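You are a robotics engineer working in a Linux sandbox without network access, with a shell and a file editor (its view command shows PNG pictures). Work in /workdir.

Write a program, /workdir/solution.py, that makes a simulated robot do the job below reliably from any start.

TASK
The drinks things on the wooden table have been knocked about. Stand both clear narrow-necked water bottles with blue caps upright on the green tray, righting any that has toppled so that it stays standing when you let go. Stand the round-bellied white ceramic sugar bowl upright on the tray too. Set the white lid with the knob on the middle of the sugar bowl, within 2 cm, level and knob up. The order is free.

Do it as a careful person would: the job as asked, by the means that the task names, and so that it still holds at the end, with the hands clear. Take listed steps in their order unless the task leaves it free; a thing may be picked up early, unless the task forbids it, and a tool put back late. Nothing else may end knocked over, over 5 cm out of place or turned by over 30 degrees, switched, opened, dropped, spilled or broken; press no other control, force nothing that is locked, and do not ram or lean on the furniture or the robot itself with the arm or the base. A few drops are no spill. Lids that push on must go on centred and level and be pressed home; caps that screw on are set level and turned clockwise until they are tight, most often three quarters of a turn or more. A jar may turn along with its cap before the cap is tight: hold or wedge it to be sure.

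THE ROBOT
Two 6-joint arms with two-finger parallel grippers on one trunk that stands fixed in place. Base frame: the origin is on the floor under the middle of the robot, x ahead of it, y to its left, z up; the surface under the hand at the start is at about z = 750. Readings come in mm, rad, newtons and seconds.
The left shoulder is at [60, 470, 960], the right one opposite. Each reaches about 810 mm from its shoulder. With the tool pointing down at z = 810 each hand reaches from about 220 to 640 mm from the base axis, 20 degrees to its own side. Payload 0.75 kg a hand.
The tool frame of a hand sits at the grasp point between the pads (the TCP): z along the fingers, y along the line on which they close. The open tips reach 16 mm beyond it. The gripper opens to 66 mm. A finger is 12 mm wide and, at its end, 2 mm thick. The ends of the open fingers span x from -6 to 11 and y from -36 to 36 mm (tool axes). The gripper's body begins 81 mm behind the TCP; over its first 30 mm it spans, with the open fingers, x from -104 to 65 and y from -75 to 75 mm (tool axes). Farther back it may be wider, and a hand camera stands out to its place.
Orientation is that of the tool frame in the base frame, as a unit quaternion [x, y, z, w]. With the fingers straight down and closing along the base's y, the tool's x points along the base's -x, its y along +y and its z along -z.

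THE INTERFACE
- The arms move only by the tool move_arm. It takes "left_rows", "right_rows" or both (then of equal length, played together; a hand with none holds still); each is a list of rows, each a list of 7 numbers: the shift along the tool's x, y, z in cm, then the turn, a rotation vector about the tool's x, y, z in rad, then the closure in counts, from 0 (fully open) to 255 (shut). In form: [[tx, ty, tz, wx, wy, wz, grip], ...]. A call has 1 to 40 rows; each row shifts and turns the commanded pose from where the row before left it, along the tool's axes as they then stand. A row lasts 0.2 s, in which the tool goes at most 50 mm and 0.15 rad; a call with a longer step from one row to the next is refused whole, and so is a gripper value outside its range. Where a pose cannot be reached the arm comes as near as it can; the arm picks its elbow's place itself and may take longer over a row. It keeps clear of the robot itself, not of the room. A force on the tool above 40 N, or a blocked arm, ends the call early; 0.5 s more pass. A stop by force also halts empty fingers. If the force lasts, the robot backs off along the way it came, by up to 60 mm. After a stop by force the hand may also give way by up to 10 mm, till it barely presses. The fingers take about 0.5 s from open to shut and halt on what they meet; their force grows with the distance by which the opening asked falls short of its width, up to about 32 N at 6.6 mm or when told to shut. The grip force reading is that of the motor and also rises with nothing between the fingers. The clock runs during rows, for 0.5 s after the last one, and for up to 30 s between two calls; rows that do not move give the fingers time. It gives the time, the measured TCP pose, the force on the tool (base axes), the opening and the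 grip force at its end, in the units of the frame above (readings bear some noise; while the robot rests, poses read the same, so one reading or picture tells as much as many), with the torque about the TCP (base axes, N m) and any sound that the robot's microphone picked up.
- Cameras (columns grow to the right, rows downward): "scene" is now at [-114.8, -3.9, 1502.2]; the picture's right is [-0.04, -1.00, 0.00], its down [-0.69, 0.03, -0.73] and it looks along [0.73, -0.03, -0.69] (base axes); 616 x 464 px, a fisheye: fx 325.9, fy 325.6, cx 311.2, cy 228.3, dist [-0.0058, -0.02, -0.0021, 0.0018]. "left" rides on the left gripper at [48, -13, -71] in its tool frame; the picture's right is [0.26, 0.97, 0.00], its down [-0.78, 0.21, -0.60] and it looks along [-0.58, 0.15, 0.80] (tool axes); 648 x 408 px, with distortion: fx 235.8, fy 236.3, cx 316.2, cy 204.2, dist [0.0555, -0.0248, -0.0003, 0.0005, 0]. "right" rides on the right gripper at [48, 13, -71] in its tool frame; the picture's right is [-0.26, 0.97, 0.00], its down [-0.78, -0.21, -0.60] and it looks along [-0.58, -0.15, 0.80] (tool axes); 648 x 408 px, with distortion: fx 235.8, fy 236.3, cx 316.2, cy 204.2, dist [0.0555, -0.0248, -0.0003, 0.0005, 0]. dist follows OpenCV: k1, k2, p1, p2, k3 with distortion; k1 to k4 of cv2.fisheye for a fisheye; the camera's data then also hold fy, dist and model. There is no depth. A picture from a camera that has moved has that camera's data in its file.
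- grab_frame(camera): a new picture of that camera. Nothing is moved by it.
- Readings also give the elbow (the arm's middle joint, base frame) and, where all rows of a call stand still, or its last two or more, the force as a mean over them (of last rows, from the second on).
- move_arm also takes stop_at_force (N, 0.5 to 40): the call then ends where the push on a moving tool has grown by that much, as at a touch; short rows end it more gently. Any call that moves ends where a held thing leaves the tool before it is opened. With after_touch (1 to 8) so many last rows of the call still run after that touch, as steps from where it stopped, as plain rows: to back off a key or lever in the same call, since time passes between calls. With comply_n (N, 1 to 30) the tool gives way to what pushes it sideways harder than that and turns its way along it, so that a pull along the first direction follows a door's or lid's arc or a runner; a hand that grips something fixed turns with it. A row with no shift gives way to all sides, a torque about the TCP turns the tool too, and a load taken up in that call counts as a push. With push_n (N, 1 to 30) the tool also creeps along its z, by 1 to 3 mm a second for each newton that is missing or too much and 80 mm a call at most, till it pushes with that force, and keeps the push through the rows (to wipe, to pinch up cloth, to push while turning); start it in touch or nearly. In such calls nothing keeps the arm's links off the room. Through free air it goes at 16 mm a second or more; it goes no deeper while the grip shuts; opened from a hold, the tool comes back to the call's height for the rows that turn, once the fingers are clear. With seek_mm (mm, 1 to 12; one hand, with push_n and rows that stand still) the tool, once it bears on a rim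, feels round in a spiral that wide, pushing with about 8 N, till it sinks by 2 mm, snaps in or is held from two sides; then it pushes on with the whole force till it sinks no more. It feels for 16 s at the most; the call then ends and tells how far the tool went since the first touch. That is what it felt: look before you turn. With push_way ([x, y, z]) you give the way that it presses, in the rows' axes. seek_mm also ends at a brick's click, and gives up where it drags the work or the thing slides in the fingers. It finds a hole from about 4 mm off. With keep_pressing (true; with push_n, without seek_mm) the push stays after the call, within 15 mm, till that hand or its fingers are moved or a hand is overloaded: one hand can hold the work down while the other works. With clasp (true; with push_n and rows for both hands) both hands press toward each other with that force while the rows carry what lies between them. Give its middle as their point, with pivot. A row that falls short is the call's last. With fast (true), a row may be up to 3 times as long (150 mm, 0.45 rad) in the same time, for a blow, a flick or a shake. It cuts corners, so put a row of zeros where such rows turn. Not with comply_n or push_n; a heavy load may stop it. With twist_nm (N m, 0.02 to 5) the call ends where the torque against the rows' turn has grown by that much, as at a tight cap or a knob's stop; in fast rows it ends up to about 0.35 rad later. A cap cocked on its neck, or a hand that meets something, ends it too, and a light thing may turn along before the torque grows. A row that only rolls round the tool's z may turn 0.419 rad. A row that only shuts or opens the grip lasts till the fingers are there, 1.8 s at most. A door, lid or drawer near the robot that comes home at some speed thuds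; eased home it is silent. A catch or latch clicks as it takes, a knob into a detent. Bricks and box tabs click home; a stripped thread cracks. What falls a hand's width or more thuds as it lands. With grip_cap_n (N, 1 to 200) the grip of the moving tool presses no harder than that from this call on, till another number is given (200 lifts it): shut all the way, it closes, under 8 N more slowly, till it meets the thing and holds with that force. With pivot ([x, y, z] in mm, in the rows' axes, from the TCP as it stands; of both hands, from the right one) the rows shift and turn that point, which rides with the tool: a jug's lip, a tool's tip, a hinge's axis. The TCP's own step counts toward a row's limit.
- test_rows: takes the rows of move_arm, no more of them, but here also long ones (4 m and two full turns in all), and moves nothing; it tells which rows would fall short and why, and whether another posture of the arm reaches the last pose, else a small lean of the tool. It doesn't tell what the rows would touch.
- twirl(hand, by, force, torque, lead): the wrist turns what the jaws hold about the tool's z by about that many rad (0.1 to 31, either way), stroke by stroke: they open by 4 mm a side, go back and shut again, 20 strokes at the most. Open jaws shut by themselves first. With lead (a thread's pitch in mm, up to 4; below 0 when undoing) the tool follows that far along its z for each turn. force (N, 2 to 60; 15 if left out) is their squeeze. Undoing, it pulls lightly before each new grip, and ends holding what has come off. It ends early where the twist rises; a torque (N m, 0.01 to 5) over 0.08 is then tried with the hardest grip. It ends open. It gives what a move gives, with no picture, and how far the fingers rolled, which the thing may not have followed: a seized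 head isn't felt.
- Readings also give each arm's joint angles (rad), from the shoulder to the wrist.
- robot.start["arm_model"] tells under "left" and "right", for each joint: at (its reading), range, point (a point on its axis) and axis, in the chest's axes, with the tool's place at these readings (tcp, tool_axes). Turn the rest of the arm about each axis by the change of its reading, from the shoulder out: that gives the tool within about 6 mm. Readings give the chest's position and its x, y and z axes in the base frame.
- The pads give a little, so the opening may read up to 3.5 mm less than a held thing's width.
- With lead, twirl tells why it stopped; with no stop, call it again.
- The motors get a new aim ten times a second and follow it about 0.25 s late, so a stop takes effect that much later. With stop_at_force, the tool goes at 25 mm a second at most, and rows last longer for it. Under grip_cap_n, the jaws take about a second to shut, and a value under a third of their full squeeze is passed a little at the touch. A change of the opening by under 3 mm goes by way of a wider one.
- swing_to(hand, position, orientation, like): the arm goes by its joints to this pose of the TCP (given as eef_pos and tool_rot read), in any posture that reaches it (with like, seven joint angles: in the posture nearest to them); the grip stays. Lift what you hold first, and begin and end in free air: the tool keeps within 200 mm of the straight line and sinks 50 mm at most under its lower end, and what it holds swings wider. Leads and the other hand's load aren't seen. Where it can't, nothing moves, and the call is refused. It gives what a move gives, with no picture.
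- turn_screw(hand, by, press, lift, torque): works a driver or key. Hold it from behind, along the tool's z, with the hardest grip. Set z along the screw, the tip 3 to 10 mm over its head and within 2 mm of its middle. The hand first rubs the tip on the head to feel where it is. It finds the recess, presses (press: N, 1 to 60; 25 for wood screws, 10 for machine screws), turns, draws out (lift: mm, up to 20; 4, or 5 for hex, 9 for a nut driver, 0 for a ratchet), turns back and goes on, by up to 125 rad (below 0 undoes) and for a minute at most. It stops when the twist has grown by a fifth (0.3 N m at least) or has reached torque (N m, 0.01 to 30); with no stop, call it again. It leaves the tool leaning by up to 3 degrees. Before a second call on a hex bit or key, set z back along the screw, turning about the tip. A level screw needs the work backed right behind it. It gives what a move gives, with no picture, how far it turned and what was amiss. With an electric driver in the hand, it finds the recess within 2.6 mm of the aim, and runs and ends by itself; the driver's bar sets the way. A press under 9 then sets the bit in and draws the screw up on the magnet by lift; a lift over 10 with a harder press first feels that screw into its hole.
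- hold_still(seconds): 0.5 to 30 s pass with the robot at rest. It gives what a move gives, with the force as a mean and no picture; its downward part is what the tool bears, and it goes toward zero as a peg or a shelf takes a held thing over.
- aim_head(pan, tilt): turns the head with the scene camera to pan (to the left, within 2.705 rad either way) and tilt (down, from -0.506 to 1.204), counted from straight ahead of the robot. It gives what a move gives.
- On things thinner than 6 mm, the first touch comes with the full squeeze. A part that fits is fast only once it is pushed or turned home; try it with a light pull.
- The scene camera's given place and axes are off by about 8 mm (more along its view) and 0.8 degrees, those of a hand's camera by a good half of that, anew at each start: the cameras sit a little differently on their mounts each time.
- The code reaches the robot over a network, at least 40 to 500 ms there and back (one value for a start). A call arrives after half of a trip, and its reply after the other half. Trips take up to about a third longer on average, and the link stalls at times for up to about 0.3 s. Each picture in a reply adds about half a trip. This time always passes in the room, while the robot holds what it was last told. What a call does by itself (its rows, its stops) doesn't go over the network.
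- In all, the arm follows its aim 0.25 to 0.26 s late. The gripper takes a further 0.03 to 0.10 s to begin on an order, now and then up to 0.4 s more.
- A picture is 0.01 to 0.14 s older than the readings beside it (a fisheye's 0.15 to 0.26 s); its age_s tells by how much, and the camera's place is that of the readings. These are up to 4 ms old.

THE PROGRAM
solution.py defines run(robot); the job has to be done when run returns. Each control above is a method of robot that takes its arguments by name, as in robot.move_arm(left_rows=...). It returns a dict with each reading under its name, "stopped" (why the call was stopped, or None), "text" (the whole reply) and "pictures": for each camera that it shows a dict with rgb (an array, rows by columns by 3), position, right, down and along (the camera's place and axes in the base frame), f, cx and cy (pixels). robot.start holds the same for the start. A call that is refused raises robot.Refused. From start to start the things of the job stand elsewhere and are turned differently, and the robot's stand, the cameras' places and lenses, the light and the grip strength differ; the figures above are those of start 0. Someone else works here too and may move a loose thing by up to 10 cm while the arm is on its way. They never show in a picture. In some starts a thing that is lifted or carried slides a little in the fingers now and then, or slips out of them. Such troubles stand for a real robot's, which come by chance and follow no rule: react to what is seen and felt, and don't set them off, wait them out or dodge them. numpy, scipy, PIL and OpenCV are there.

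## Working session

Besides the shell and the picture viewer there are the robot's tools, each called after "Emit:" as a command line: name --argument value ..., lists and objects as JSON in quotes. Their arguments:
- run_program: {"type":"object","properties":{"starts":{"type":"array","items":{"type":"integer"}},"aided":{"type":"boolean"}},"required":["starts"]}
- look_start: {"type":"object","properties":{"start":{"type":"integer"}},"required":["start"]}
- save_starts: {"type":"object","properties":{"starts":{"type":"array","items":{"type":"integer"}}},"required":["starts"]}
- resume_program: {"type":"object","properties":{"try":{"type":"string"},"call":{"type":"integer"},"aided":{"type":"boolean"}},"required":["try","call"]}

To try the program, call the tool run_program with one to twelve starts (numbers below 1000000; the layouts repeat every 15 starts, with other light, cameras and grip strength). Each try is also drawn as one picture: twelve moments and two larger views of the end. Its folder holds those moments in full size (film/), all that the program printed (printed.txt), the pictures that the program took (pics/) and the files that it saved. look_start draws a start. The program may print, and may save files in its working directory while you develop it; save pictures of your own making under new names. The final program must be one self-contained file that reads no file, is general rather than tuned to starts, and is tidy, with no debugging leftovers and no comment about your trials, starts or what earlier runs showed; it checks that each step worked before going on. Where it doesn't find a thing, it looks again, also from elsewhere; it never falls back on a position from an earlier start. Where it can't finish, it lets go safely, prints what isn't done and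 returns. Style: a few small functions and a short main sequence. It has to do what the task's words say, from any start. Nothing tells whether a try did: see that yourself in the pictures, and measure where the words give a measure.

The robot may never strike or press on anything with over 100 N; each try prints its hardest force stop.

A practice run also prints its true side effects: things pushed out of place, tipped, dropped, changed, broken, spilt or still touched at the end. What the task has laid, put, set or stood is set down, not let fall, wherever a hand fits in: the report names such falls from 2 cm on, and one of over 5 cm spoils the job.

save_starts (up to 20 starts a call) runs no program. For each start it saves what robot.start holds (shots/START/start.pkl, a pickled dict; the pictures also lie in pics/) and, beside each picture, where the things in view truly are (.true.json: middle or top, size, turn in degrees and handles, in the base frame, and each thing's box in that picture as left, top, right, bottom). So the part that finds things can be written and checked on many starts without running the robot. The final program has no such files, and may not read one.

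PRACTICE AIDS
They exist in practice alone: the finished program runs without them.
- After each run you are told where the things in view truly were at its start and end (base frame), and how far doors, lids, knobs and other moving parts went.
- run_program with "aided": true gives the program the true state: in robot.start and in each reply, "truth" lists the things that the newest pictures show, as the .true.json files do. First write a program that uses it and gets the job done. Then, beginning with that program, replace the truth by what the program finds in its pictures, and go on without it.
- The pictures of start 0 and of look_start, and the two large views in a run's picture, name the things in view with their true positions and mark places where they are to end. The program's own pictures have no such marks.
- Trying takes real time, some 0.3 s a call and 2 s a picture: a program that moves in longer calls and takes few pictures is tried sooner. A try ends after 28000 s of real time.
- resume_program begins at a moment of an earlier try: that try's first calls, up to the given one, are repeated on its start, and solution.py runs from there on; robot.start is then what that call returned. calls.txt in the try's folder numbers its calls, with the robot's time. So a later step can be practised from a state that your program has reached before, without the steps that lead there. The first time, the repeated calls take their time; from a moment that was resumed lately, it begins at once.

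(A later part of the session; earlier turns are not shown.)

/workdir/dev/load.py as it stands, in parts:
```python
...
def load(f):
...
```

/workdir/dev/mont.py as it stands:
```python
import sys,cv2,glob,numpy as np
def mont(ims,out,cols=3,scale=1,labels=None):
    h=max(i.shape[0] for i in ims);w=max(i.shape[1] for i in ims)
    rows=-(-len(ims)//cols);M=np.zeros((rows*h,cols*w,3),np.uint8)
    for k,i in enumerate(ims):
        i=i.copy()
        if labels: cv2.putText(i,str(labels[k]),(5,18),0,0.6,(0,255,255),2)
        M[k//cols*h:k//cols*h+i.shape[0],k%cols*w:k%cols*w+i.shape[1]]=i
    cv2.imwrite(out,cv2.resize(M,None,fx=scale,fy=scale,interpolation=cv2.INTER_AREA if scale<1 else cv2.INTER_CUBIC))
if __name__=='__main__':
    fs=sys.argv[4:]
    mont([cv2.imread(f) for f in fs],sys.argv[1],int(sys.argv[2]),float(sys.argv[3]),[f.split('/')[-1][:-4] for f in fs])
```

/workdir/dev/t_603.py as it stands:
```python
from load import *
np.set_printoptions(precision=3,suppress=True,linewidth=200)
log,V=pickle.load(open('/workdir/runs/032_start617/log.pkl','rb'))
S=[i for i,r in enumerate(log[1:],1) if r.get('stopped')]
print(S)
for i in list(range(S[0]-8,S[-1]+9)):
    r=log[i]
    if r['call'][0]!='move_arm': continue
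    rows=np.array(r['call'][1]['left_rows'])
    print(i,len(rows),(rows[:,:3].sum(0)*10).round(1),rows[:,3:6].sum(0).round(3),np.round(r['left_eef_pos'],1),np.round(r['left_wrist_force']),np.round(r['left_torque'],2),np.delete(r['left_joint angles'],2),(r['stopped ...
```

Emit:
run_program --starts '[603,611,612,613,614,615,616,617,619,620,621,622]'

```text
start 603: the program ran to its end; ended at 732 s after 367 calls; force stops 8, the hardest at 40 N; side effects: none; picture: runs/032_start603/film.png
truly, at the start (base frame, mm): water bottle middle [340.0, -100.0, 782.0], turned 1.0 degrees; canteen tray top [679.0, 165.0, 754.0], turned 14.0 degrees; water bottle middle [241.0, -334.0, 856.0], turned -161.0 degrees; sugar bowl middle [280.0, 215.0, 782.0], turned 166.0 degrees; sugar bowl lid middle [351.0, 48.0, 768.0], turned -90.0 degrees; lid middle [241.0, -334.0, 960.0], turned -161.0 degrees; lid middle [343.0, -203.0, 782.0], turned 1.0 degrees; paper cup middle [270.0, 490.0, 805.0], turned -110.0 degrees; cup lid middle [478.0, -240.0, 765.0], turned -68.0 degrees; cup lid middle [478.0, -240.0, 759.0], turned 75.0 degrees; cup lid middle [481.0, -302.0, 782.0], turned -161.0 degrees; near box clip middle [624.0, 552.0, 911.0], turned to -0.0 degrees (shut 0.0, open 100.0); cup lid middle [478.0, -335.0, 759.0], turned 123.0 degrees; cup lid middle [567.0, -266.0, 771.0], turned -166.0 degrees; small basket lid middle [500.0, 696.0, 1036.0], turned -88.0 degrees; cup lid middle [609.0, -183.0, 765.0], turned -143.0 degrees
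truly, at the end (base frame, mm): water bottle middle [664.0, 145.0, 860.0], turned 108.0 degrees; canteen tray top [679.0, 165.0, 754.0], turned 14.0 degrees; water bottle middle [704.0, 250.0, 860.0], turned -95.0 degrees; sugar bowl middle [542.0, 206.0, 786.0], turned -174.0 degrees; sugar bowl lid middle [543.0, 206.0, 830.0], turned -65.0 degrees; small basket lid middle [500.0, 696.0, 1036.0], turned -88.0 degrees; small lidded basket middle [500.0, 696.0, 992.0], turned -88.0 degrees; paper cup middle [270.0, 490.0, 805.0], turned -110.0 degrees; medium basket lid middle [500.0, 688.0, 948.0], turned -94.0 degrees; paper cup middle [250.0, 650.0, 805.0], turned -90.0 degrees; medium lidded basket middle [500.0, 688.0, 898.0], turned -94.0 degrees; near box clip middle [624.0, 552.0, 911.0], turned to -0.0 degrees (shut 0.0, open 100.0); large basket lid middle [500.0, 680.0, 849.0], turned -87.0 degrees; cup lid middle [478.0, -535.0, 765.0], turned -110.0 degrees; cup lid middle [478.0, -535.0, 759.0], turned -83.0 degrees; cup lid middle [560.0, -560.0, 801.0], turned -154.0 degrees
truly, parts that move: near box clip turns from 0 (shut) to 100 (open) degrees: -0 at the start, -0 to -0 on the way, -0 at the end
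moves|['bowll', 'lidl', 'bottr', 'bottl', 'bottr', 'bottl']|STOP left [ -0.4 663.2 966.    1.3   0. ] 474.0 t: stopped in row 2 (left hand): the force|STOP left [ -0.4 662.5 966.8   1.3   0. ] 473.0 t: stopped in row 4 (left hand): the force|STOP left [ -0.4 665.1 973.6   1.3   0. ] 475.0 t: stopped in row 2 (left hand): the force|STOP left [ -0.4 662.8 969.9   1.3   0. ] 473.0 t: stopped in row 4 (left hand): the force|STOP left [ -0.4 664.4 973.    1.3   0. ] 475.0 t: stopped in row 4 (left hand): the force|Trying again: the left arm stopped short: stopped in row 4 (left hand): the force on the t|STOP left [ -0.4 664.2 972.3   1.3   0. ] 475.0 t: stopped in row 6 (left hand): the force|STOP left [ -0.4 664.3 973.3   1.3   0. ] 475.0 t: stopped in row 5 (left hand): the force|STOP left [ -0.4 664.3 972.9   1.3   0. ] 475.0 t: stopped in row 6 (left hand): the force|STOP left [  -1.   356.1 1112.6    1.3    0. ] 259.0 t: out of reach|STOP left [  -1.   361.2 1103.7    1.3   -0. ] 258.0 t: out of reach

start 611: the program ran to its end; ended at 864 s after 433 calls; force stops 0; side effects: none; picture: runs/032_start611/film.png
truly, at the start (base frame, mm): water bottle middle [416.0, -50.0, 782.0], turned -170.0 degrees; canteen tray top [714.0, 215.0, 754.0], turned -176.0 degrees; water bottle middle [366.0, -139.0, 856.0], turned 165.0 degrees; sugar bowl middle [300.0, 385.0, 782.0], turned -44.0 degrees; sugar bowl lid middle [401.0, 100.0, 768.0], turned -91.0 degrees; lid middle [366.0, -139.0, 960.0], turned 165.0 degrees; lid middle [435.0, -152.0, 782.0], turned -170.0 degrees; paper cup middle [320.0, 540.0, 805.0], turned -110.0 degrees; cup lid middle [528.0, -190.0, 765.0], turned -68.0 degrees; cup lid middle [528.0, -190.0, 759.0],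 turned 75.0 degrees; cup lid middle [531.0, -252.0, 782.0], turned -161.0 degrees; cup lid middle [528.0, -285.0, 759.0], turned 123.0 degrees; cup lid middle [617.0, -216.0, 771.0], turned -166.0 degrees; cup lid middle [659.0, -133.0, 765.0], turned -143.0 degrees; cup lid middle [659.0, -133.0, 759.0], turned 141.0 degrees; paper cup middle [300.0, 700.0, 805.0], turned -90.0 degrees
truly, at the end (base frame, mm): water bottle middle [600.0, 128.0, 860.0], turned 70.0 degrees; canteen tray top [715.0, 215.0, 754.0], turned -176.0 degrees; water bottle middle [735.0, 281.0, 860.0], turned -134.0 degrees; sugar bowl middle [593.0, 262.0, 786.0], turned -44.0 degrees; sugar bowl lid middle [592.0, 262.0, 830.0], turned -67.0 degrees; paper cup middle [320.0, 540.0, 805.0], turned -110.0 degrees; small basket lid middle [550.0, 746.0, 1036.0], turned -88.0 degrees; small lidded basket middle [550.0, 746.0, 992.0], turned -88.0 degrees; paper cup middle [300.0, 700.0, 805.0], turned -90.0 degrees; medium basket lid middle [550.0, 738.0, 948.0], turned -94.0 degrees; cup lid middle [528.0, -485.0, 765.0], turned -110.0 degrees; cup lid middle [528.0, -485.0, 759.0], turned -83.0 degrees; medium lidded basket middle [550.0, 738.0, 898.0], turned -94.0 degrees; cup lid middle [557.0, -578.0, 782.0], turned -75.0 degrees
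truly, parts that move: near box clip turns from 0 (shut) to 100 (open) degrees: -0 at the start, -0 to -0 on the way, -0 at the end
moves|['bowll', 'lidl', 'bottr', 'bottl', 'bottr', 'bottl']

start 612: the program ran to its end; ended at 902 s after 438 calls; force stops 0; side effects: none; picture: runs/032_start612/film.png
truly, at the start (base frame, mm): water bottle middle [347.0, -49.0, 781.0], turned 3.0 degrees; canteen tray top [660.0, 206.0, 754.0], turned -105.0 degrees; water bottle middle [305.0, -133.0, 856.0], turned -105.0 degrees; sugar bowl middle [274.0, 417.0, 782.0], turned 68.0 degrees; sugar bowl lid middle [351.0, 98.0, 768.0], turned -90.0 degrees; lid middle [305.0, -133.0, 960.0], turned -105.0 degrees; lid middle [352.0, -153.0, 781.0], turned 3.0 degrees; cup lid middle [478.0, -190.0, 765.0], turned -68.0 degrees; cup lid middle [478.0, -190.0, 759.0], turned 75.0 degrees; small basket lid middle [500.0, 746.0, 1036.0], turned -88.0 degrees; near box clip middle [624.0, 602.0, 911.0], turned to -0.0 degrees (shut 0.0, open 100.0); paper cup middle [270.0, 540.0, 805.0], turned -110.0 degrees; small lidded basket middle [500.0, 746.0, 992.0], turned -88.0 degrees; medium basket lid middle [500.0, 738.0, 948.0], turned -94.0 degrees; cup lid middle [481.0, -252.0, 782.0], turned -161.0 degrees; cup lid middle [609.0, -133.0, 765.0], turned -143.0 degrees
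truly, at the end (base frame, mm): water bottle middle [735.0, 310.0, 860.0], turned 115.0 degrees; canteen tray top [660.0, 206.0, 754.0], turned -105.0 degrees; water bottle middle [596.0, 191.0, 860.0], turned -68.0 degrees; sugar bowl middle [626.0, 333.0, 786.0], turned 75.0 degrees; sugar bowl lid middle [627.0, 333.0, 830.0], turned -52.0 degrees; paper cup middle [270.0, 540.0, 805.0], turned -110.0 degrees; small basket lid middle [500.0, 746.0, 1036.0], turned -88.0 degrees; small lidded basket middle [500.0, 746.0, 992.0], turned -88.0 degrees; medium basket lid middle [500.0, 738.0, 948.0], turned -94.0 degrees; cup lid middle [478.0, -485.0, 765.0], turned -110.0 degrees; paper cup middle [250.0, 700.0, 805.0], turned -90.0 degrees; cup lid middle [478.0, -485.0, 759.0], turned -83.0 degrees; medium lidded basket middle [500.0, 738.0, 898.0], turned -94.0 degrees; near box clip middle [624.0, 602.0, 911.0], turned to -0.0 degrees (shut 0.0, open 100.0); cup lid middle [507.0, -578.0, 782.0], turned -75.0 degrees; cup lid middle [560.0, -510.0, 801.0], turned -154.0 degrees
truly, parts that move: near box clip turns from 0 (shut) to 100 (open) degrees: -0 at the start, -0 to -0 on the way, -0 at the end
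moves|['bowll', 'lidl', 'bottr', 'bottl', 'bottr', 'bottl']|STOP left [  -1.   357.6 1108.4    1.3    0. ] 266.0 t: out of reach

start 613: the program ran to its end; ended at 665 s after 368 calls; force stops 0; side effects: none; picture: runs/032_start613/film.png
truly, at the start (base frame, mm): water bottle middle [340.0, 0.0, 782.0], turned 1.0 degrees; canteen tray top [591.0, 245.0, 754.0], turned -89.0 degrees; water bottle middle [300.0, -200.0, 856.0], turned 179.0 degrees; sugar bowl middle [282.0, 337.0, 782.0], turned 120.0 degrees; sugar bowl lid middle [351.0, 148.0, 768.0], turned -90.0 degrees; lid middle [300.0, -200.0, 960.0], turned 179.0 degrees; lid middle [343.0, -103.0, 782.0], turned 1.0 degrees; cup lid middle [478.0, -140.0, 765.0], turned -68.0 degrees; cup lid middle [478.0, -140.0, 759.0], turned 75.0 degrees; cup lid middle [481.0, -202.0, 782.0], turned -161.0 degrees; cup lid middle [567.0, -166.0, 771.0], turned -166.0 degrees; cup lid middle [478.0, -235.0, 759.0], turned 123.0 degrees; cup lid middle [609.0, -83.0, 765.0], turned -143.0 degrees; cup lid middle [609.0, -83.0, 759.0], turned 141.0 degrees; paper cup middle [270.0, 590.0, 805.0], turned -110.0 degrees; cup lid middle [582.0, -224.0, 799.0], turned -157.0 degrees
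truly, at the end (base frame, mm): water bottle middle [533.0, 223.0, 860.0], turned 101.0 degrees; canteen tray top [591.0, 245.0, 754.0], turned -89.0 degrees; water bottle middle [650.0, 378.0, 860.0], turned -112.0 degrees; sugar bowl middle [526.0, 360.0, 786.0], turned 136.0 degrees; sugar bowl lid middle [526.0, 360.0, 830.0], turned -58.0 degrees; paper cup middle [270.0, 590.0, 805.0], turned -110.0 degrees; lid middle [533.0, 223.0, 964.0], turned 101.0 degrees; small basket lid middle [500.0, 796.0, 1036.0], turned -88.0 degrees; lid middle [650.0, 378.0, 964.0], turned -112.0 degrees; small lidded basket middle [500.0, 796.0, 992.0], turned -88.0 degrees; cup lid middle [478.0, -435.0, 765.0], turned -110.0 degrees; cup lid middle [507.0, -528.0, 782.0], turned -75.0 degrees; cup lid middle [478.0, -435.0, 759.0], turned -83.0 degrees; medium basket lid middle [500.0, 788.0, 948.0], turned -94.0 degrees; cup lid middle [478.0, -551.0, 759.0], turned -41.0 degrees; cup lid middle [560.0, -460.0, 801.0], turned -154.0 degrees
truly, parts that move: near box clip turns from 0 (shut) to 100 (open) degrees: -0 at the start, -0 to -0 on the way, -0 at the end
moves|['bowll', 'lidl', 'bottr', 'bottl', 'bottr', 'bottl']

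start 614: the program ran to its end; ended at 841 s after 420 calls; force stops 0; side effects: none; picture: runs/032_start614/film.png
truly, at the start (base frame, mm): water bottle middle [340.0, -100.0, 782.0], turned 1.0 degrees; canteen tray top [691.0, 201.0, 754.0], turned -1.0 degrees; water bottle middle [298.0, -360.0, 856.0], turned -89.0 degrees; sugar bowl middle [303.0, 251.0, 782.0], turned 120.0 degrees; sugar bowl lid middle [351.0, 48.0, 768.0], turned -90.0 degrees; lid middle [343.0, -203.0, 782.0], turned 1.0 degrees; lid middle [298.0, -360.0, 960.0], turned -89.0 degrees; cup lid middle [478.0, -240.0, 765.0], turned -68.0 degrees; cup lid middle [478.0, -240.0, 759.0], turned 75.0 degrees; cup lid middle [481.0, -302.0, 782.0], turned -161.0 degrees; paper cup middle [270.0, 490.0, 805.0], turned -110.0 degrees; cup lid middle [567.0, -266.0, 771.0], turned -166.0 degrees; cup lid middle [609.0, -183.0, 765.0], turned -143.0 degrees; cup lid middle [609.0, -183.0, 759.0], turned 141.0 degrees; cup lid middle [478.0, -335.0, 759.0], turned 123.0 degrees; near box clip middle [624.0, 552.0, 911.0], turned to -0.0 degrees (shut 0.0, open 100.0)
truly, at the end (base frame, mm): water bottle middle [569.0, 137.0, 860.0], turned 92.0 degrees; canteen tray top [691.0, 201.0, 754.0], turned -1.0 degrees; water bottle middle [716.0, 265.0, 860.0], turned -3.0 degrees; sugar bowl middle [582.0, 263.0, 786.0], turned 160.0 degrees; sugar bowl lid middle [582.0, 262.0, 830.0], turned -59.0 degrees; small basket lid middle [500.0, 696.0, 1036.0], turned -88.0 degrees; small lidded basket middle [500.0, 696.0, 992.0], turned -88.0 degrees; paper cup middle [270.0, 490.0, 805.0], turned -110.0 degrees; medium basket lid middle [500.0, 688.0, 948.0],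 turned -94.0 degrees; medium lidded basket middle [500.0, 688.0, 898.0], turned -94.0 degrees; paper cup middle [250.0, 650.0, 805.0], turned -90.0 degrees; near box clip middle [624.0, 552.0, 911.0], turned to -0.0 degrees (shut 0.0, open 100.0); large basket lid middle [500.0, 680.0, 849.0], turned -87.0 degrees; cup lid middle [478.0, -535.0, 765.0], turned -110.0 degrees; cup lid middle [478.0, -535.0, 759.0], turned -83.0 degrees; cup lid middle [560.0, -560.0, 801.0], turned -154.0 degrees
truly, parts that move: near box clip turns from 0 (shut) to 100 (open) degrees: -0 at the start, -0 to -0 on the way, -0 at the end
moves|['bowll', 'bowll', 'lidl', 'bottr', 'bottl', 'bottr', 'bottl']|Trying again: the bowl is not where it was|STOP right [   1.   466.  1102.8    1.3   -0. ] 344.0 rt: out of reach

start 615: the program ran to its end; ended at 742 s after 395 calls; force stops 0; side effects: none; picture: runs/032_start615/film.png
truly, at the start (base frame, mm): water bottle middle [340.0, -50.0, 782.0], turned 1.0 degrees; canteen tray top [702.0, 209.0, 754.0], turned 96.0 degrees; water bottle middle [314.0, -265.0, 856.0], turned 145.0 degrees; sugar bowl middle [409.0, 275.0, 782.0], turned -71.0 degrees; sugar bowl lid middle [351.0, 98.0, 768.0], turned -90.0 degrees; lid middle [314.0, -265.0, 960.0], turned 145.0 degrees; lid middle [343.0, -153.0, 782.0], turned 1.0 degrees; cup lid middle [478.0, -190.0, 765.0], turned -68.0 degrees; cup lid middle [478.0, -190.0, 759.0], turned 75.0 degrees; cup lid middle [481.0, -252.0, 782.0], turned -161.0 degrees; paper cup middle [270.0, 540.0, 805.0], turned -110.0 degrees; cup lid middle [478.0, -285.0, 759.0], turned 123.0 degrees; cup lid middle [567.0, -216.0, 771.0], turned -166.0 degrees; cup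 lid middle [609.0, -133.0, 765.0], turned -143.0 degrees; near box clip middle [624.0, 602.0, 911.0], turned to -0.0 degrees (shut 0.0, open 100.0); cup lid middle [609.0, -133.0, 759.0], turned 141.0 degrees
truly, at the end (base frame, mm): water bottle middle [691.0, 351.0, 860.0], turned 98.0 degrees; canteen tray top [702.0, 209.0, 754.0], turned 96.0 degrees; water bottle middle [633.0, 201.0, 860.0], turned -156.0 degrees; sugar bowl middle [616.0, 332.0, 786.0], turned -61.0 degrees; sugar bowl lid middle [617.0, 332.0, 830.0], turned -58.0 degrees; paper cup middle [270.0, 540.0, 805.0], turned -110.0 degrees; small basket lid middle [500.0, 746.0, 1036.0], turned -88.0 degrees; small lidded basket middle [500.0, 746.0, 992.0], turned -88.0 degrees; medium basket lid middle [500.0, 738.0, 948.0], turned -94.0 degrees; paper cup middle [250.0, 700.0, 805.0], turned -90.0 degrees; cup lid middle [478.0, -485.0, 765.0], turned -110.0 degrees; cup lid middle [478.0, -485.0, 759.0], turned -83.0 degrees; medium lidded basket middle [500.0, 738.0, 898.0], turned -94.0 degrees; cup lid middle [507.0, -578.0, 782.0], turned -75.0 degrees; near box clip middle [624.0, 602.0, 911.0], turned to -0.0 degrees (shut 0.0, open 100.0); cup lid middle [560.0, -510.0, 801.0], turned -154.0 degrees
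truly, parts that move: near box clip turns from 0 (shut) to 100 (open) degrees: -0 at the start, -0 to -0 on the way, -0 at the end
moves|['bowll', 'lidl', 'bottr', 'bottl', 'bottr', 'bottl']

start 616: the program ran to its end; ended at 823 s after 359 calls; force stops 0; side effects: none; picture: runs/032_start616/film.png
truly, at the start (base frame, mm): water bottle middle [340.0, -50.0, 782.0], turned 1.0 degrees; canteen tray top [582.0, 230.0, 754.0], turned 90.0 degrees; water bottle middle [281.0, -176.0, 856.0], turned 42.0 degrees; sugar bowl middle [308.0, 323.0, 782.0], turned 153.0 degrees; sugar bowl lid middle [351.0, 98.0, 768.0], turned -90.0 degrees; lid middle [281.0, -176.0, 960.0], turned 42.0 degrees; lid middle [343.0, -153.0, 782.0], turned 1.0 degrees; cup lid middle [478.0, -190.0, 765.0], turned -68.0 degrees; cup lid middle [478.0, -190.0, 759.0], turned 75.0 degrees; cup lid middle [481.0, -252.0, 782.0], turned -161.0 degrees; paper cup middle [270.0, 540.0, 805.0], turned -110.0 degrees; cup lid middle [609.0, -133.0, 765.0], turned -143.0 degrees; cup lid middle [567.0, -216.0, 771.0], turned -166.0 degrees; cup lid middle [478.0, -285.0, 759.0], turned 123.0 degrees; cup lid middle [609.0, -133.0, 759.0], turned 141.0 degrees; canteen tray middle [582.0, 230.0, 761.0], turned 90.0 degrees
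truly, at the end (base frame, mm): water bottle middle [516.0, 228.0, 860.0], turned 105.0 degrees; canteen tray top [582.0, 230.0, 754.0], turned 90.0 degrees; water bottle middle [663.0, 371.0, 860.0], turned 98.0 degrees; sugar bowl middle [523.0, 352.0, 786.0], turned 160.0 degrees; sugar bowl lid middle [523.0, 353.0, 830.0], turned -58.0 degrees; paper cup middle [270.0, 540.0, 805.0], turned -110.0 degrees; small basket lid middle [500.0, 746.0, 1036.0], turned -88.0 degrees; lid middle [516.0, 228.0, 964.0], turned 105.0 degrees; small lidded basket middle [500.0, 746.0, 992.0], turned -88.0 degrees; medium basket lid middle [500.0, 738.0, 948.0], turned -94.0 degrees; cup lid middle [478.0, -485.0, 765.0], turned -110.0 degrees; paper cup middle [250.0, 700.0, 805.0], turned -90.0 degrees; cup lid middle [478.0, -485.0, 759.0], turned -83.0 degrees; medium lidded basket middle [500.0, 738.0, 898.0], turned -94.0 degrees; lid middle [663.0, 371.0, 964.0], turned 98.0 degrees; near box clip middle [624.0, 602.0, 911.0], turned to -0.0 degrees (shut 0.0, open 100.0)
truly, parts that move: near box clip turns from 0 (shut) to 100 (open) degrees: -0 at the start, -0 to -0 on the way, -0 at the end
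moves|['bowll', 'lidl', 'bottr', 'bottl', 'bottr', 'bottl']

start 617: the program ran to its end; ended at 696 s after 387 calls; force stops 7, the hardest at 40 N; side effects: none; picture: runs/032_start617/film.png
truly, at the start (base frame, mm): water bottle middle [340.0, -100.0, 782.0], turned 1.0 degrees; canteen tray top [656.0, 150.0, 754.0], turned 97.0 degrees; water bottle middle [284.0, -326.0, 856.0], turned 179.0 degrees; sugar bowl middle [353.0, 312.0, 782.0], turned 93.0 degrees; sugar bowl lid middle [351.0, 48.0, 768.0], turned -90.0 degrees; lid middle [343.0, -203.0, 782.0], turned 1.0 degrees; lid middle [284.0, -326.0, 960.0], turned 179.0 degrees; near box clip middle [624.0, 552.0, 911.0], turned to -0.0 degrees (shut 0.0, open 100.0); paper cup middle [270.0, 490.0, 805.0], turned -110.0 degrees; cup lid middle [478.0, -240.0, 765.0], turned -68.0 degrees; cup lid middle [478.0, -240.0, 759.0], turned 75.0 degrees; small basket lid middle [500.0, 696.0, 1036.0], turned -88.0 degrees; small lidded basket middle [500.0, 696.0, 992.0], turned -88.0 degrees; medium basket lid middle [500.0, 688.0, 948.0], turned -94.0 degrees; cup lid middle [481.0, -302.0, 782.0], turned -161.0 degrees; cup lid middle [609.0, -183.0, 765.0], turned -143.0 degrees
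truly, at the end (base frame, mm): water bottle middle [594.0, 125.0, 860.0], turned 106.0 degrees; canteen tray top [656.0, 150.0, 754.0], turned 97.0 degrees; water bottle middle [723.0, 284.0, 860.0], turned -106.0 degrees; sugar bowl middle [581.0, 264.0, 786.0], turned 91.0 degrees; sugar bowl lid middle [581.0, 263.0, 830.0], turned -66.0 degrees; small basket lid middle [500.0, 696.0, 1036.0], turned -88.0 degrees; paper cup middle [270.0, 490.0, 805.0], turned -110.0 degrees; small lidded basket middle [500.0, 696.0, 992.0], turned -88.0 degrees; medium basket lid middle [500.0, 688.0, 948.0], turned -94.0 degrees; paper cup middle [250.0, 650.0, 805.0], turned -90.0 degrees; medium lidded basket middle [500.0, 688.0, 898.0], turned -94.0 degrees; near box clip middle [624.0, 552.0, 911.0], turned to -0.0 degrees (shut 0.0, open 100.0); large basket lid middle [500.0, 680.0, 849.0], turned -87.0 degrees; cup lid middle [478.0, -535.0, 765.0], turned -110.0 degrees; cup lid middle [478.0, -535.0, 759.0], turned -83.0 degrees; cup lid middle [481.0, -302.0, 782.0], turned -161.0 degrees
truly, parts that move: near box clip turns from 0 (shut) to 100 (open) degrees: -0 at the start, -0 to -0 on the way, -0 at the end
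moves|['bowll', 'lidl', 'bottr', 'bottl', 'bottr', 'bottl']|STOP left [  -1.   349.6 1104.     1.3    0. ] 254.0 t: out of reach|STOP left [ -0.3 672.5 960.5   1.2  -0. ] 488.0 t: stopped in row 2 (left hand): the force|STOP left [ -0.3 674.8 966.9   1.3  -0. ] 490.0 t: stopped in row 2 (left hand): the force|STOP left [ -0.3 673.4 964.5   1.3  -0. ] 488.0 t: stopped in row 5 (left hand): the force|STOP left [ -0.3 673.1 963.5   1.2  -0. ] 488.0 t: stopped in row 4 (left hand): the force|Trying again: the left arm stopped short: stopped in row 4 (left hand): the force on the t|STOP left [ -0.3 672.3 961.7   1.2  -0. ] 487.0 t: stopped in row 4 (left hand): the force|STOP left [ -0.3 672.5 963.7   1.3  -0. ] 487.0 t: stopped in row 5 (left hand): the force|STOP left [ -0.3 672.3 963.1   1.2  -0. ] 487.0 t: stopped in row 5 (left hand): the force

start 619: the program ran to its end; ended at 688 s after 361 calls; force stops 0; side effects: none; picture: runs/032_start619/film.png
truly, at the start (base frame, mm): water bottle middle [340.0, 0.0, 782.0], turned 1.0 degrees; canteen tray top [576.0, 266.0, 754.0], turned -88.0 degrees; water bottle middle [235.0, -287.0, 856.0], turned 144.0 degrees; sugar bowl middle [316.0, 372.0, 782.0], turned -84.0 degrees; sugar bowl lid middle [351.0, 148.0, 768.0], turned -90.0 degrees; lid middle [235.0, -287.0, 960.0], turned 144.0 degrees; cup lid middle [507.0, -528.0, 782.0], turned -75.0 degrees; cup lid middle [478.0, -435.0, 765.0], turned -110.0 degrees; cup lid middle [560.0, -460.0, 801.0], turned -154.0 degrees; cup lid middle [478.0, -435.0, 759.0], turned -83.0 degrees; cup lid middle [478.0, -551.0, 759.0], turned -41.0 degrees; cup lid middle [558.0, -406.0, 783.0], turned 76.0 degrees; cup lid middle [565.0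, -511.0, 765.0], turned 61.0 degrees; paper cup middle [270.0, 590.0, 805.0], turned -110.0 degrees; cup lid middle [577.0, -612.0, 790.0], turned -171.0 degrees; cup lid middle [556.0, -606.0, 759.0], turned 27.0 degrees
truly, at the end (base frame, mm): water bottle middle [515.0, 261.0, 860.0], turned 101.0 degrees; canteen tray top [576.0, 266.0, 754.0], turned -88.0 degrees; water bottle middle [651.0, 398.0, 860.0], turned -139.0 degrees; sugar bowl middle [508.0, 389.0, 786.0], turned -76.0 degrees; sugar bowl lid middle [509.0, 389.0, 830.0], turned -54.0 degrees; lid middle [515.0, 261.0, 964.0], turned 101.0 degrees; paper cup middle [270.0, 590.0, 805.0], turned -110.0 degrees; small basket lid middle [500.0, 796.0, 1036.0], turned -88.0 degrees; lid middle [651.0, 398.0, 964.0], turned -139.0 degrees; cup lid middle [507.0, -528.0, 782.0], turned -75.0 degrees; cup lid middle [478.0, -435.0, 765.0], turned -110.0 degrees; small lidded basket middle [500.0, 796.0, 992.0], turned -88.0 degrees; cup lid middle [478.0, -435.0, 759.0], turned -83.0 degrees; cup lid middle [478.0, -551.0, 759.0], turned -41.0 degrees; cup lid middle [560.0, -460.0, 801.0], turned -154.0 degrees; medium basket lid middle [500.0, 788.0, 948.0], turned -94.0 degrees
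truly, parts that move: near box clip turns from 0 (shut) to 100 (open) degrees: -0 at the start, -0 to -0 on the way, -0 at the end
moves|['bowll', 'lidl', 'bottr', 'bottl', 'bottr', 'bottl']|STOP right [  1.1 627.6 960.9   1.1   0.3] 462.0 rt: out of reach

start 620: the program ran to its end; ended at 1038 s after 442 calls; force stops 0; side effects: none; picture: runs/032_start620/film.png
truly, at the start (base frame, mm): water bottle middle [340.0, -100.0, 782.0], turned 1.0 degrees; canteen tray top [608.0, 179.0, 754.0], turned -86.0 degrees; water bottle middle [331.0, -347.0, 856.0], turned -164.0 degrees; sugar bowl middle [276.0, 264.0, 782.0], turned -23.0 degrees; sugar bowl lid middle [351.0, 48.0, 768.0], turned -90.0 degrees; lid middle [343.0, -203.0, 782.0], turned 1.0 degrees; lid middle [331.0, -347.0, 960.0], turned -165.0 degrees; cup lid middle [478.0, -240.0, 765.0], turned -68.0 degrees; cup lid middle [478.0, -240.0, 759.0], turned 75.0 degrees; cup lid middle [481.0, -302.0, 782.0], turned -161.0 degrees; cup lid middle [609.0, -183.0, 765.0], turned -143.0 degrees; cup lid middle [567.0, -266.0, 771.0], turned -166.0 degrees; cup lid middle [609.0, -183.0, 759.0], turned 141.0 degrees; paper cup middle [270.0, 490.0, 805.0], turned -110.0 degrees; cup lid middle [478.0, -335.0, 759.0], turned 123.0 degrees; canteen tray middle [608.0, 179.0, 761.0], turned -86.0 degrees
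truly, at the end (base frame, mm): water bottle middle [552.0, 143.0, 860.0], turned 95.0 degrees; canteen tray top [608.0, 179.0, 754.0], turned -86.0 degrees; water bottle middle [677.0, 308.0, 860.0], turned -78.0 degrees; sugar bowl middle [531.0, 292.0, 786.0], turned -4.0 degrees; sugar bowl lid middle [530.0, 292.0, 830.0], turned -58.0 degrees; small basket lid middle [500.0, 696.0, 1036.0], turned -88.0 degrees; paper cup middle [270.0, 490.0, 805.0], turned -110.0 degrees; small lidded basket middle [500.0, 696.0, 992.0], turned -88.0 degrees; medium basket lid middle [500.0, 688.0, 948.0], turned -94.0 degrees; paper cup middle [250.0, 650.0, 805.0], turned -90.0 degrees; medium lidded basket middle [500.0, 688.0, 898.0], turned -94.0 degrees; large basket lid middle [500.0, 680.0, 849.0], turned -87.0 degrees; near box clip middle [624.0, 552.0, 911.0], turned to -0.0 degrees (shut 0.0, open 100.0); cup lid middle [478.0, -535.0, 765.0], turned -110.0 degrees; cup lid middle [478.0, -535.0, 759.0], turned -83.0 degrees; cup lid middle [481.0, -302.0, 782.0], turned -161.0 degrees
truly, parts that move: near box clip turns from 0 (shut) to 100 (open) degrees: -0 at the start, -0 to -0 on the way, -0 at the end
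moves|['bowll', 'lidl', 'bottr', 'bottl', 'bottr', 'bottl']|STOP right [   1.   439.4 1106.8    1.3    0. ] 323.0 rt: out of reach

start 621: the program ran to its end; ended at 828 s after 372 calls; force stops 0; side effects: none; picture: runs/032_start621/film.png
truly, at the start (base frame, mm): water bottle middle [340.0, -50.0, 782.0], turned 1.0 degrees; canteen tray top [648.0, 127.0, 754.0], turned -2.0 degrees; water bottle middle [230.0, -199.0, 856.0], turned 146.0 degrees; sugar bowl middle [382.0, 380.0, 782.0], turned 61.0 degrees; sugar bowl lid middle [351.0, 98.0, 768.0], turned -90.0 degrees; lid middle [230.0, -199.0, 960.0], turned 146.0 degrees; lid middle [343.0, -153.0, 782.0], turned 1.0 degrees; cup lid middle [478.0, -190.0, 765.0], turned -68.0 degrees; cup lid middle [478.0, -190.0, 759.0], turned 75.0 degrees; cup lid middle [481.0, -252.0, 782.0], turned -161.0 degrees; paper cup middle [270.0, 540.0, 805.0], turned -110.0 degrees; cup lid middle [478.0, -285.0, 759.0], turned 123.0 degrees; cup lid middle [567.0, -216.0, 771.0], turned -166.0 degrees
truly, at the end (base frame, mm): water bottle middle [529.0, 60.0, 860.0], turned 89.0 degrees; canteen tray top [648.0, 127.0, 754.0], turned -2.0 degrees; water bottle middle [666.0, 187.0, 860.0], turned -175.0 degrees; sugar bowl middle [530.0, 197.0, 786.0], turned 47.0 degrees; sugar bowl lid middle [531.0, 196.0, 830.0], turned -69.0 degrees; paper cup middle [270.0, 540.0, 805.0], turned -110.0 degrees; small basket lid middle [500.0, 746.0, 1036.0], turned -88.0 degrees; small lidded basket middle [500.0, 746.0, 992.0], turned -88.0 degrees; medium basket lid middle [500.0, 738.0, 948.0], turned -94.0 degrees; paper cup middle [250.0, 700.0, 805.0], turned -90.0 degrees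; cup lid middle [478.0, -485.0, 765.0], turned -110.0 degrees; cup lid middle [478.0, -485.0, 759.0], turned -83.0 degrees; medium lidded basket middle [500.0, 738.0, 898.0], turned -94.0 degrees; near box clip middle [624.0, 602.0, 911.0], turned to -0.0 degrees (shut 0.0, open 100.0); cup lid middle [507.0, -578.0, 782.0], turned -75.0 degrees; cup lid middle [560.0, -510.0, 801.0], turned -154.0 degrees
truly, parts that move: near box clip turns from 0 (shut) to 100 (open) degrees: -0 at the start, -0 to -0 on the way, -0 at the end
moves|['bowll', 'lidl', 'bottr', 'bottl', 'bottr', 'bottl']|STOP left [  -1.   324.5 1095.2    1.3   -0. ] 228.0 t: out of reach

start 622: the program ran to its end; ended at 739 s after 401 calls; force stops 0; side effects: none; picture: runs/032_start622/film.png
truly, at the start (base frame, mm): water bottle middle [390.0, -50.0, 782.0], turned 1.0 degrees; canteen tray top [674.0, 204.0, 754.0], turned 90.0 degrees; water bottle middle [270.0, -234.0, 856.0], turned 84.0 degrees; sugar bowl middle [320.0, 309.0, 782.0], turned 112.0 degrees; sugar bowl lid middle [401.0, 98.0, 768.0], turned -90.0 degrees; lid middle [270.0, -234.0, 960.0], turned 84.0 degrees; lid middle [393.0, -153.0, 782.0], turned 1.0 degrees; cup lid middle [528.0, -190.0, 765.0], turned -68.0 degrees; cup lid middle [528.0, -190.0, 759.0], turned 75.0 degrees; cup lid middle [531.0, -252.0, 782.0], turned -161.0 degrees; cup lid middle [528.0, -285.0, 759.0], turned 123.0 degrees; cup lid middle [617.0, -216.0, 771.0], turned -166.0 degrees; cup lid middle [659.0, -133.0, 765.0], turned -143.0 degrees; cup lid middle [659.0, -133.0, 759.0], turned 141.0 degrees; paper cup middle [320.0, 540.0, 805.0], turned -110.0 degrees; cup lid middle [632.0, -274.0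, 799.0], turned -157.0 degrees
truly, at the end (base frame, mm): water bottle middle [746.0, 334.0, 860.0], turned 105.0 degrees; canteen tray top [674.0, 204.0, 754.0], turned 90.0 degrees; water bottle middle [615.0, 191.0, 860.0], turned 127.0 degrees; sugar bowl middle [603.0, 332.0, 786.0], turned 128.0 degrees; sugar bowl lid middle [603.0, 332.0, 830.0], turned -59.0 degrees; paper cup middle [320.0, 540.0, 805.0], turned -110.0 degrees; small basket lid middle [550.0, 746.0, 1036.0], turned -88.0 degrees; small lidded basket middle [550.0, 746.0, 992.0], turned -88.0 degrees; paper cup middle [300.0, 700.0, 805.0], turned -90.0 degrees; medium basket lid middle [550.0, 738.0, 948.0], turned -94.0 degrees; cup lid middle [528.0, -485.0, 765.0], turned -110.0 degrees; cup lid middle [528.0, -485.0, 759.0], turned -83.0 degrees; medium lidded basket middle [550.0, 738.0, 898.0], turned -94.0 degrees; cup lid middle [557.0, -578.0, 782.0], turned -75.0 degrees
truly, parts that move: near box clip turns from 0 (shut) to 100 (open) degrees: -0 at the start, -0 to -0 on the way, -0 at the end
moves|['bowll', 'lidl', 'lidl', 'bottr', 'bottl', 'bottr', 'bottl']|Trying again: the lid is not in the left hand
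```

```bash
cd /workdir; grep -n -B8 -A4 "STOP left . -0.3" runs/032_start617/out.txt | cut -c1-130 | head -40; cd dev; sed -i 's/031_start603/032_start617/; s/S\[0\]-6,S\[3\]+9/S[0]-8,S[-1]+9/' t_603.py; python t_603.py; grep -n -B6 -A5 "STOP right .  1.1 627" ../runs/032_start619/out.txt | cut -c1-130
```

```text
85-    carry 28.7 [0.3 0.4 0.8] F [-19.  10.  -4.] D 455.0 sag 0
86-    carry 28.7 [ 1.2  0.3 -0.4] F [-22.  10.  -4.] D 472.0 sag 0
87-    carry 28.7 [ 1.3  0.  -1.7] F [-21.  10.  -3.] D 486.0 sag 0
88-    carry 28.7 [ 1.5 -0.6  0.1] F [-23.   9.  -4.] D 497.0 sag 0
89-    carry 28.7 [-0.6  1.  -0.8] F [-23.   5.  -5.] D 497.0 sag 0
90-    carry 28.7 [ -0.6  -2.  -14. ] F [21. -5. -8.] D 494.0 sag 0
91-    carry 28.7 [  0.8   1.6 -17.6] F [ 32.  -8. -14.] D 489.0 sag 0
92-  tray [ 0.4  0.6 -0. ] 0.83 0.8192200013995912
93:STOP left [ -0.3 672.5 960.5   1.2  -0. ] 488.0 t: stopped in row 2 (left hand): the force on
94:STOP left [ -0.3 674.8 966.9   1.3  -0. ] 490.0 t: stopped in row 2 (left hand): the force on
95:STOP left [ -0.3 673.4 964.5   1.3  -0. ] 488.0 t: stopped in row 5 (left hand): the force on
96:STOP left [ -0.3 673.1 963.5   1.2  -0. ] 488.0 t: stopped in row 4 (left hand): the force on
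97-Trying again: the left arm stopped short: stopped in row 4 (left hand): the force on the tool passed its limit at 40 N (the rea
98:STOP left [ -0.3 672.3 961.7   1.2  -0. ] 487.0 t: stopped in row 4 (left hand): the force on
99:STOP left [ -0.3 672.5 963.7   1.3  -0. ] 487.0 t: stopped in row 5 (left hand): the force on
100:STOP left [ -0.3 672.3 963.1   1.2  -0. ] 487.0 t: stopped in row 5 (left hand): the force on
101-    down [ 6.3 10.6 14.3 19.2] [ 0.9  0.4 19.2]
102-    released [ 1.4 -0.4  1.8]
103-survey tray[654, 155, 750]0.84 bowl[584, 270, 750]0.95 lid[584, 270, 808]inf bottle[724, 291, 959]0.91 bottle[345, -201, 782]0
104-move bottle right pitch 0.25 side 0 to [300.  90. 750.]
[258, 260, 261, 262, 263, 264, 265]
250 7 [-6.9 29.8 16.6] [-0.044 -0.004 -0.011] [646.5 173.7 994.3] [-22.  10.  -4.] [-0.13 -0.35  0.  ] [ 0.471  0.522  1.552  0.059 -0.243  0.031] 
251 7 [-6.4 38.7 12.8] [-0.056  0.003 -0.014] [675.6 204.6 993.4] [-21.  10.  -3.] [-0.05 -0.22 -0.02] [ 0.412  0.562  1.475  0.072 -0.192  0.021] 
252 6 [-7.7 36.6 10.7] [-0.052 -0.013 -0.012] [699.  234.2 995.5] [-23.   9.  -4.] [-0.05 -0.42 -0.02] [ 0.356  0.592  1.419  0.058 -0.173  0.038] 
253 4 [-3.  30.7  1.1] [-0.044 -0.005 -0.01 ] [710.6 261.8 994.3] [-23.   5.  -5.] [-0.15 -0.38  0.06] [ 0.312  0.6    1.407  0.059 -0.168  0.037] 
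254 4 [-6.  19.3 -9.7] [-0.028 -0.005 -0.006] [711.  282.5 980.6] [21. -5. -8.] [ 0.21  0.42 -0.03] [ 0.284  0.6    1.44   0.072 -0.178  0.024] 
255 3 [-14.2  18.8  -7.4] [-0.027 -0.027 -0.006] [714.7 303.4 976.8] [ 32.  -8. -14.] [0.07 0.48 0.02] [ 0.251  0.6    1.452  0.042 -0.188  0.052] 
258 2 [-6.6 -0.4 -3.8] [ 0.001 -0.013 -0.   ] [712.5 305.3 972. ] [-10.   2.  -2.] [-0.12 -0.38  0.04] [ 0.251  0.599  1.466  0.073 -0.19   0.019] stopped in row 2
259 4 [-79.7  -4.9 -21.9] [ 0.01  -0.142 -0.002] [715.8 306.3 980.1] [ 25.  -8. -26.] [0.03 0.5  0.03] [ 0.25   0.597  1.454  0.089 -0.197  0.003] 
260 2 [-4.7 -3.5 -5.1] [ 0.005 -0.003  0.001] [714.7 305.1 977.6] [-4. -0. -2.] [-0.12 -0.39  0.09] [ 0.251  0.597  1.454  0.093 -0.188  0.002] stopped in row 2
261 5 [-77.5  -8.6 -26.9] [ 0.017 -0.134  0.001] [713.4 304.8 975.6] [-5.  0. -2.] [-0.13 -0.35  0.03] [ 0.25   0.597  1.464  0.045 -0.199  0.047] stopped in row 5
262 4 [-80.   -7.8 -26.5] [ 0.009 -0.133 -0.   ] [713.  304.7 974.8] [-2. -0. -2.] [-0.1  -0.4   0.05] [ 0.25   0.597  1.464  0.04  -0.194  0.052] stopped in row 4
263 5 [-81.   -7.7 -26.4] [ 0.009 -0.138 -0.   ] [712.3 305.7 973.1] [-1. -1. -2.] [-0.16 -0.36  0.06] [ 0.25   0.597  1.468  0.059 -0.194  0.033] stopped in row 4
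264 5 [-87.3  -9.  -25.9] [ 0.014 -0.15  -0.001] [712.6 306.  974.2] [-1. -1. -3.] [-0.12 -0.4   0.04] [ 0.25   0.595  1.468  0.063 -0.197  0.03 ] stopped in row 5
265 5 [-85.4  -9.  -25.3] [ 0.014 -0.145  0.   ] [712.2 305.1 974.6] [-1. -1. -2.] [-0.14 -0.37  0.05] [ 0.251  0.595  1.468  0.066 -0.194  0.026] stopped in row 5
266 2 [-17.2  -0.7  -3.4] [ 0.001 -0.042 -0.001] [713.4 305.8 976.8] [-1. -2. -4.] [0.08 0.5  0.01] [ 0.251  0.595  1.468  0.073 -0.206  0.017] 
267 2 [8.  0.9 0.6] [-0.001  0.008  0.   ] [713.3 306.9 976.7] [11. -2. -1.] [ 0.15  0.31 -0.09] [ 0.251  0.595  1.471  0.091 -0.215  0.007] 
268 2 [3.8 0.5 1.2] [-0.001 -0.     0.   ] [713.3 306.9 977.1] [ 8. -2.  1.] [0.03 0.53 0.02] [ 0.251  0.595  1.475  0.089 -0.223  0.007] 
269 2 [3.8 0.5 1.2] [-0.001 -0.     0.   ] [713.3 307.  977.2] [ 5. -3.  1.] [0.07 0.53 0.06] [ 0.251  0.595  1.477  0.086 -0.232  0.01 ] 
270 2 [-18.4  -0.7  -5.4] [ 0.001 -0.029 -0.004] [712.8 306.8 976.8] [16. -5. -6.] [0.05 0.41 0.05] [ 0.25   0.595  1.482  0.065 -0.241  0.026] 
271 1 [0 0 0] [0 0 0] [712.4 307.5 977.3] [15. -4. -7.] [-0.01  0.26  0.03] [ 0.25   0.595  1.484  0.077 -0.244  0.017] 
272 3 [0 0 0] [0 0 0] [712.9 308.5 978.8] [14. -4. -6.] [ 0.16  0.42 -0.07] [ 0.248  0.593  1.484  0.075 -0.248  0.023] 
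273 1 [0 0 0] [0 0 0] [713.1 308.3 979.8] [12. -3. -6.] [0.05 0.48 0.03] [ 0.248  0.593  1.484  0.072 -0.251  0.026] 
100-    carry 29.6 [ 1.2  0.4 -1.4] F [ -9. -11.   2.] D 403.0 sag 0
101-    carry 29.6 [1.7 0.7 1.5] F [ -9. -15.   0.] D 422.0 sag 0
102-    carry 29.6 [1.5 1.  0.5] F [-12. -14.  -1.] D 442.0 sag 0
103-    carry 29.6 [-0.7 -2.7 -3.8] F [-10. -14.   1.] D 458.0 sag 0
104-    carry 29.6 [-0.4 -0.2 -3.8] F [-10. -15.  -4.] D 468.0 sag 0
105-    carry 29.5 [ 0.9  1.4 -5.6] F [  4.   7. -10.] D 468.0 sag 0
106:STOP right [  1.1 627.6 960.9   1.1   0.3] 462.0 rt: out of reach
107-    carry 29.5 [ 0.4 -1.1 32.7] F [ 9. 22. -8.] D 459.0 sag 0
108-    carry 29.5 [ 1.9 -0.  19.2] F [ 10.  19. -10.] D 438.0 sag 0
109-  pivot -7 50.0 12.0
110-  pivot -1 56.0 56.0
111-  tray [ 0.1 -4.6  0. ] 0.56 0.5659327283785499
```

```bash
cd /workdir/dev; cat > t_oor.py <<'E'
from load import *
np.set_printoptions(precision=3,suppress=True,linewidth=220)
for run in ('032_start619','032_start603'):
    log,V=pickle.load(open(f'/workdir/runs/{run}/log.pkl','rb'))
    S=[i for i,r in enumerate(log[1:],1) if any('out of reach' in k for k in r)]
    print(run,S)
    for s in S: print([(k,log[s][k]) for k in log[s] if 'reach' in k], log[s]['text'].splitlines()[-1][:400])
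    for i in range(S[0]-1,S[-1]+5):
        r=log[i]
        if r['call'][0]!='move_arm': continue
        h='left' if 'left_rows' in r['call'][1] else 'right'
        rows=np.array(r['call'][1][h+'_rows'])
        print(i,h,len(rows),(rows[:,:3].sum(0)*10).round(1),rows[:,3:6].sum(0).round(3),np.round(r[h+'_eef_pos'],1),np.round(r[h+'_wrist_force']),np.delete(r[h+'_joint angles'],2))
E
python t_oor.py
```

```text
032_start619 [279]
[('right hand out of reach, approached as far as the arm can', "row 6 (row 6: the arm can't take that pose from this posture; short by 5.0 mm and 0.035 rad)")] head pan, tilt: [-0.002, 0.948]
278 right 7 [ -5.   56.8 -15.7] [-0.106 -0.051 -0.272] [391.3  70.3 954. ] [  4.   7. -10.] [ 1.025  0.499  1.541 -0.157  0.084  0.583]
279 right 8 [ 11.9  46.6 -10.8] [-0.085 -0.037 -0.272] [360.5  84.7 961.8] [ 8. 21. -9.] [ 1.077  0.478  1.58  -0.323  0.021  0.579]
280 right 11 [-28.3  24.1 -20.7] [-0.05  -0.078 -0.049] [ 347.5   88.8 1001.5] [ 9. 22. -8.] [ 1.093  0.412  1.602 -0.257 -0.028  0.473]
281 right 10 [22.9 46.1 -4.2] [-0.072 -0.034 -0.291] [296.  100.7 986.7] [ 10.  19. -10.] [ 1.18   0.407  1.696  0.005 -0.155 -0.045]
282 right 3 [-5.4 -1.7  0.1] [ 0.002  0.006 -0.011] [295.5  99.1 986.6] [  0.  -0. -15.] [ 1.18   0.4    1.696  0.021 -0.134 -0.07 ]
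032_start603 [317, 319]
[('left hand out of reach, approached as far as the arm can', "row 17 (row 17: the arm can't take that pose from this posture; short by 6.0 mm and 0.017 rad)")] stops so far: 8, the hardest at 40 N
[('left hand out of reach, approached as far as the arm can', "row 1 (row 1: the arm can't take that pose from this posture; short by 9.0 mm and 0.0 rad)")] stops so far: 8, the hardest at 40 N
316 left 40 [ -78.  -209.1   56.5] [ 0.428 -0.824  0.586] [ 300.5  261.4 1138.6] [ 9. -6.  8.] [ 0.745 -0.726  2.25  -0.091  0.571  0.045]
317 left 18 [   1.6 -109.4   54.6] [ 0.283 -0.272  0.126] [ 252.9  163.7 1117. ] [-2. -1.  7.] [ 1.014 -0.607  2.419 -0.394  0.023  0.337]
318 left 8 [ 5.1 -6.   6.9] [ 0.02   0.011 -0.015] [ 250.8  155.9 1107.8] [-2.  1.  5.] [ 1.026 -0.576  2.421 -0.459  0.005  0.417]
319 left 17 [115.5 -10.4  35.7] [ 0.026  0.008 -0.004] [ 250.7  155.9 1107.6] [-3.  2.  4.] [ 1.026 -0.576  2.421 -0.459  0.005  0.417]
320 left 23 [113.5 -10.3  35.2] [ 0.027  0.004 -0.006] [245.9 148.4 990.5] [ 1. -0. 10.] [ 1.035 -0.279  2.669 -0.04  -0.538 -0.003]
321 left 2 [ 4.8  4.4 -1.7] [-0.012  0.011 -0.004] [248.8 153.1 985.7] [ 2. -1.  4.] [ 1.025 -0.278  2.677 -0.033 -0.536 -0.005]
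323 left 10 [-13.   -4.   49.9] [ 0.013 -0.036 -0.01 ] [268.3 111.6 980. ] [-5. 12.  4.] [ 1.031 -0.096  2.543 -0.045 -0.604  0.021]
```

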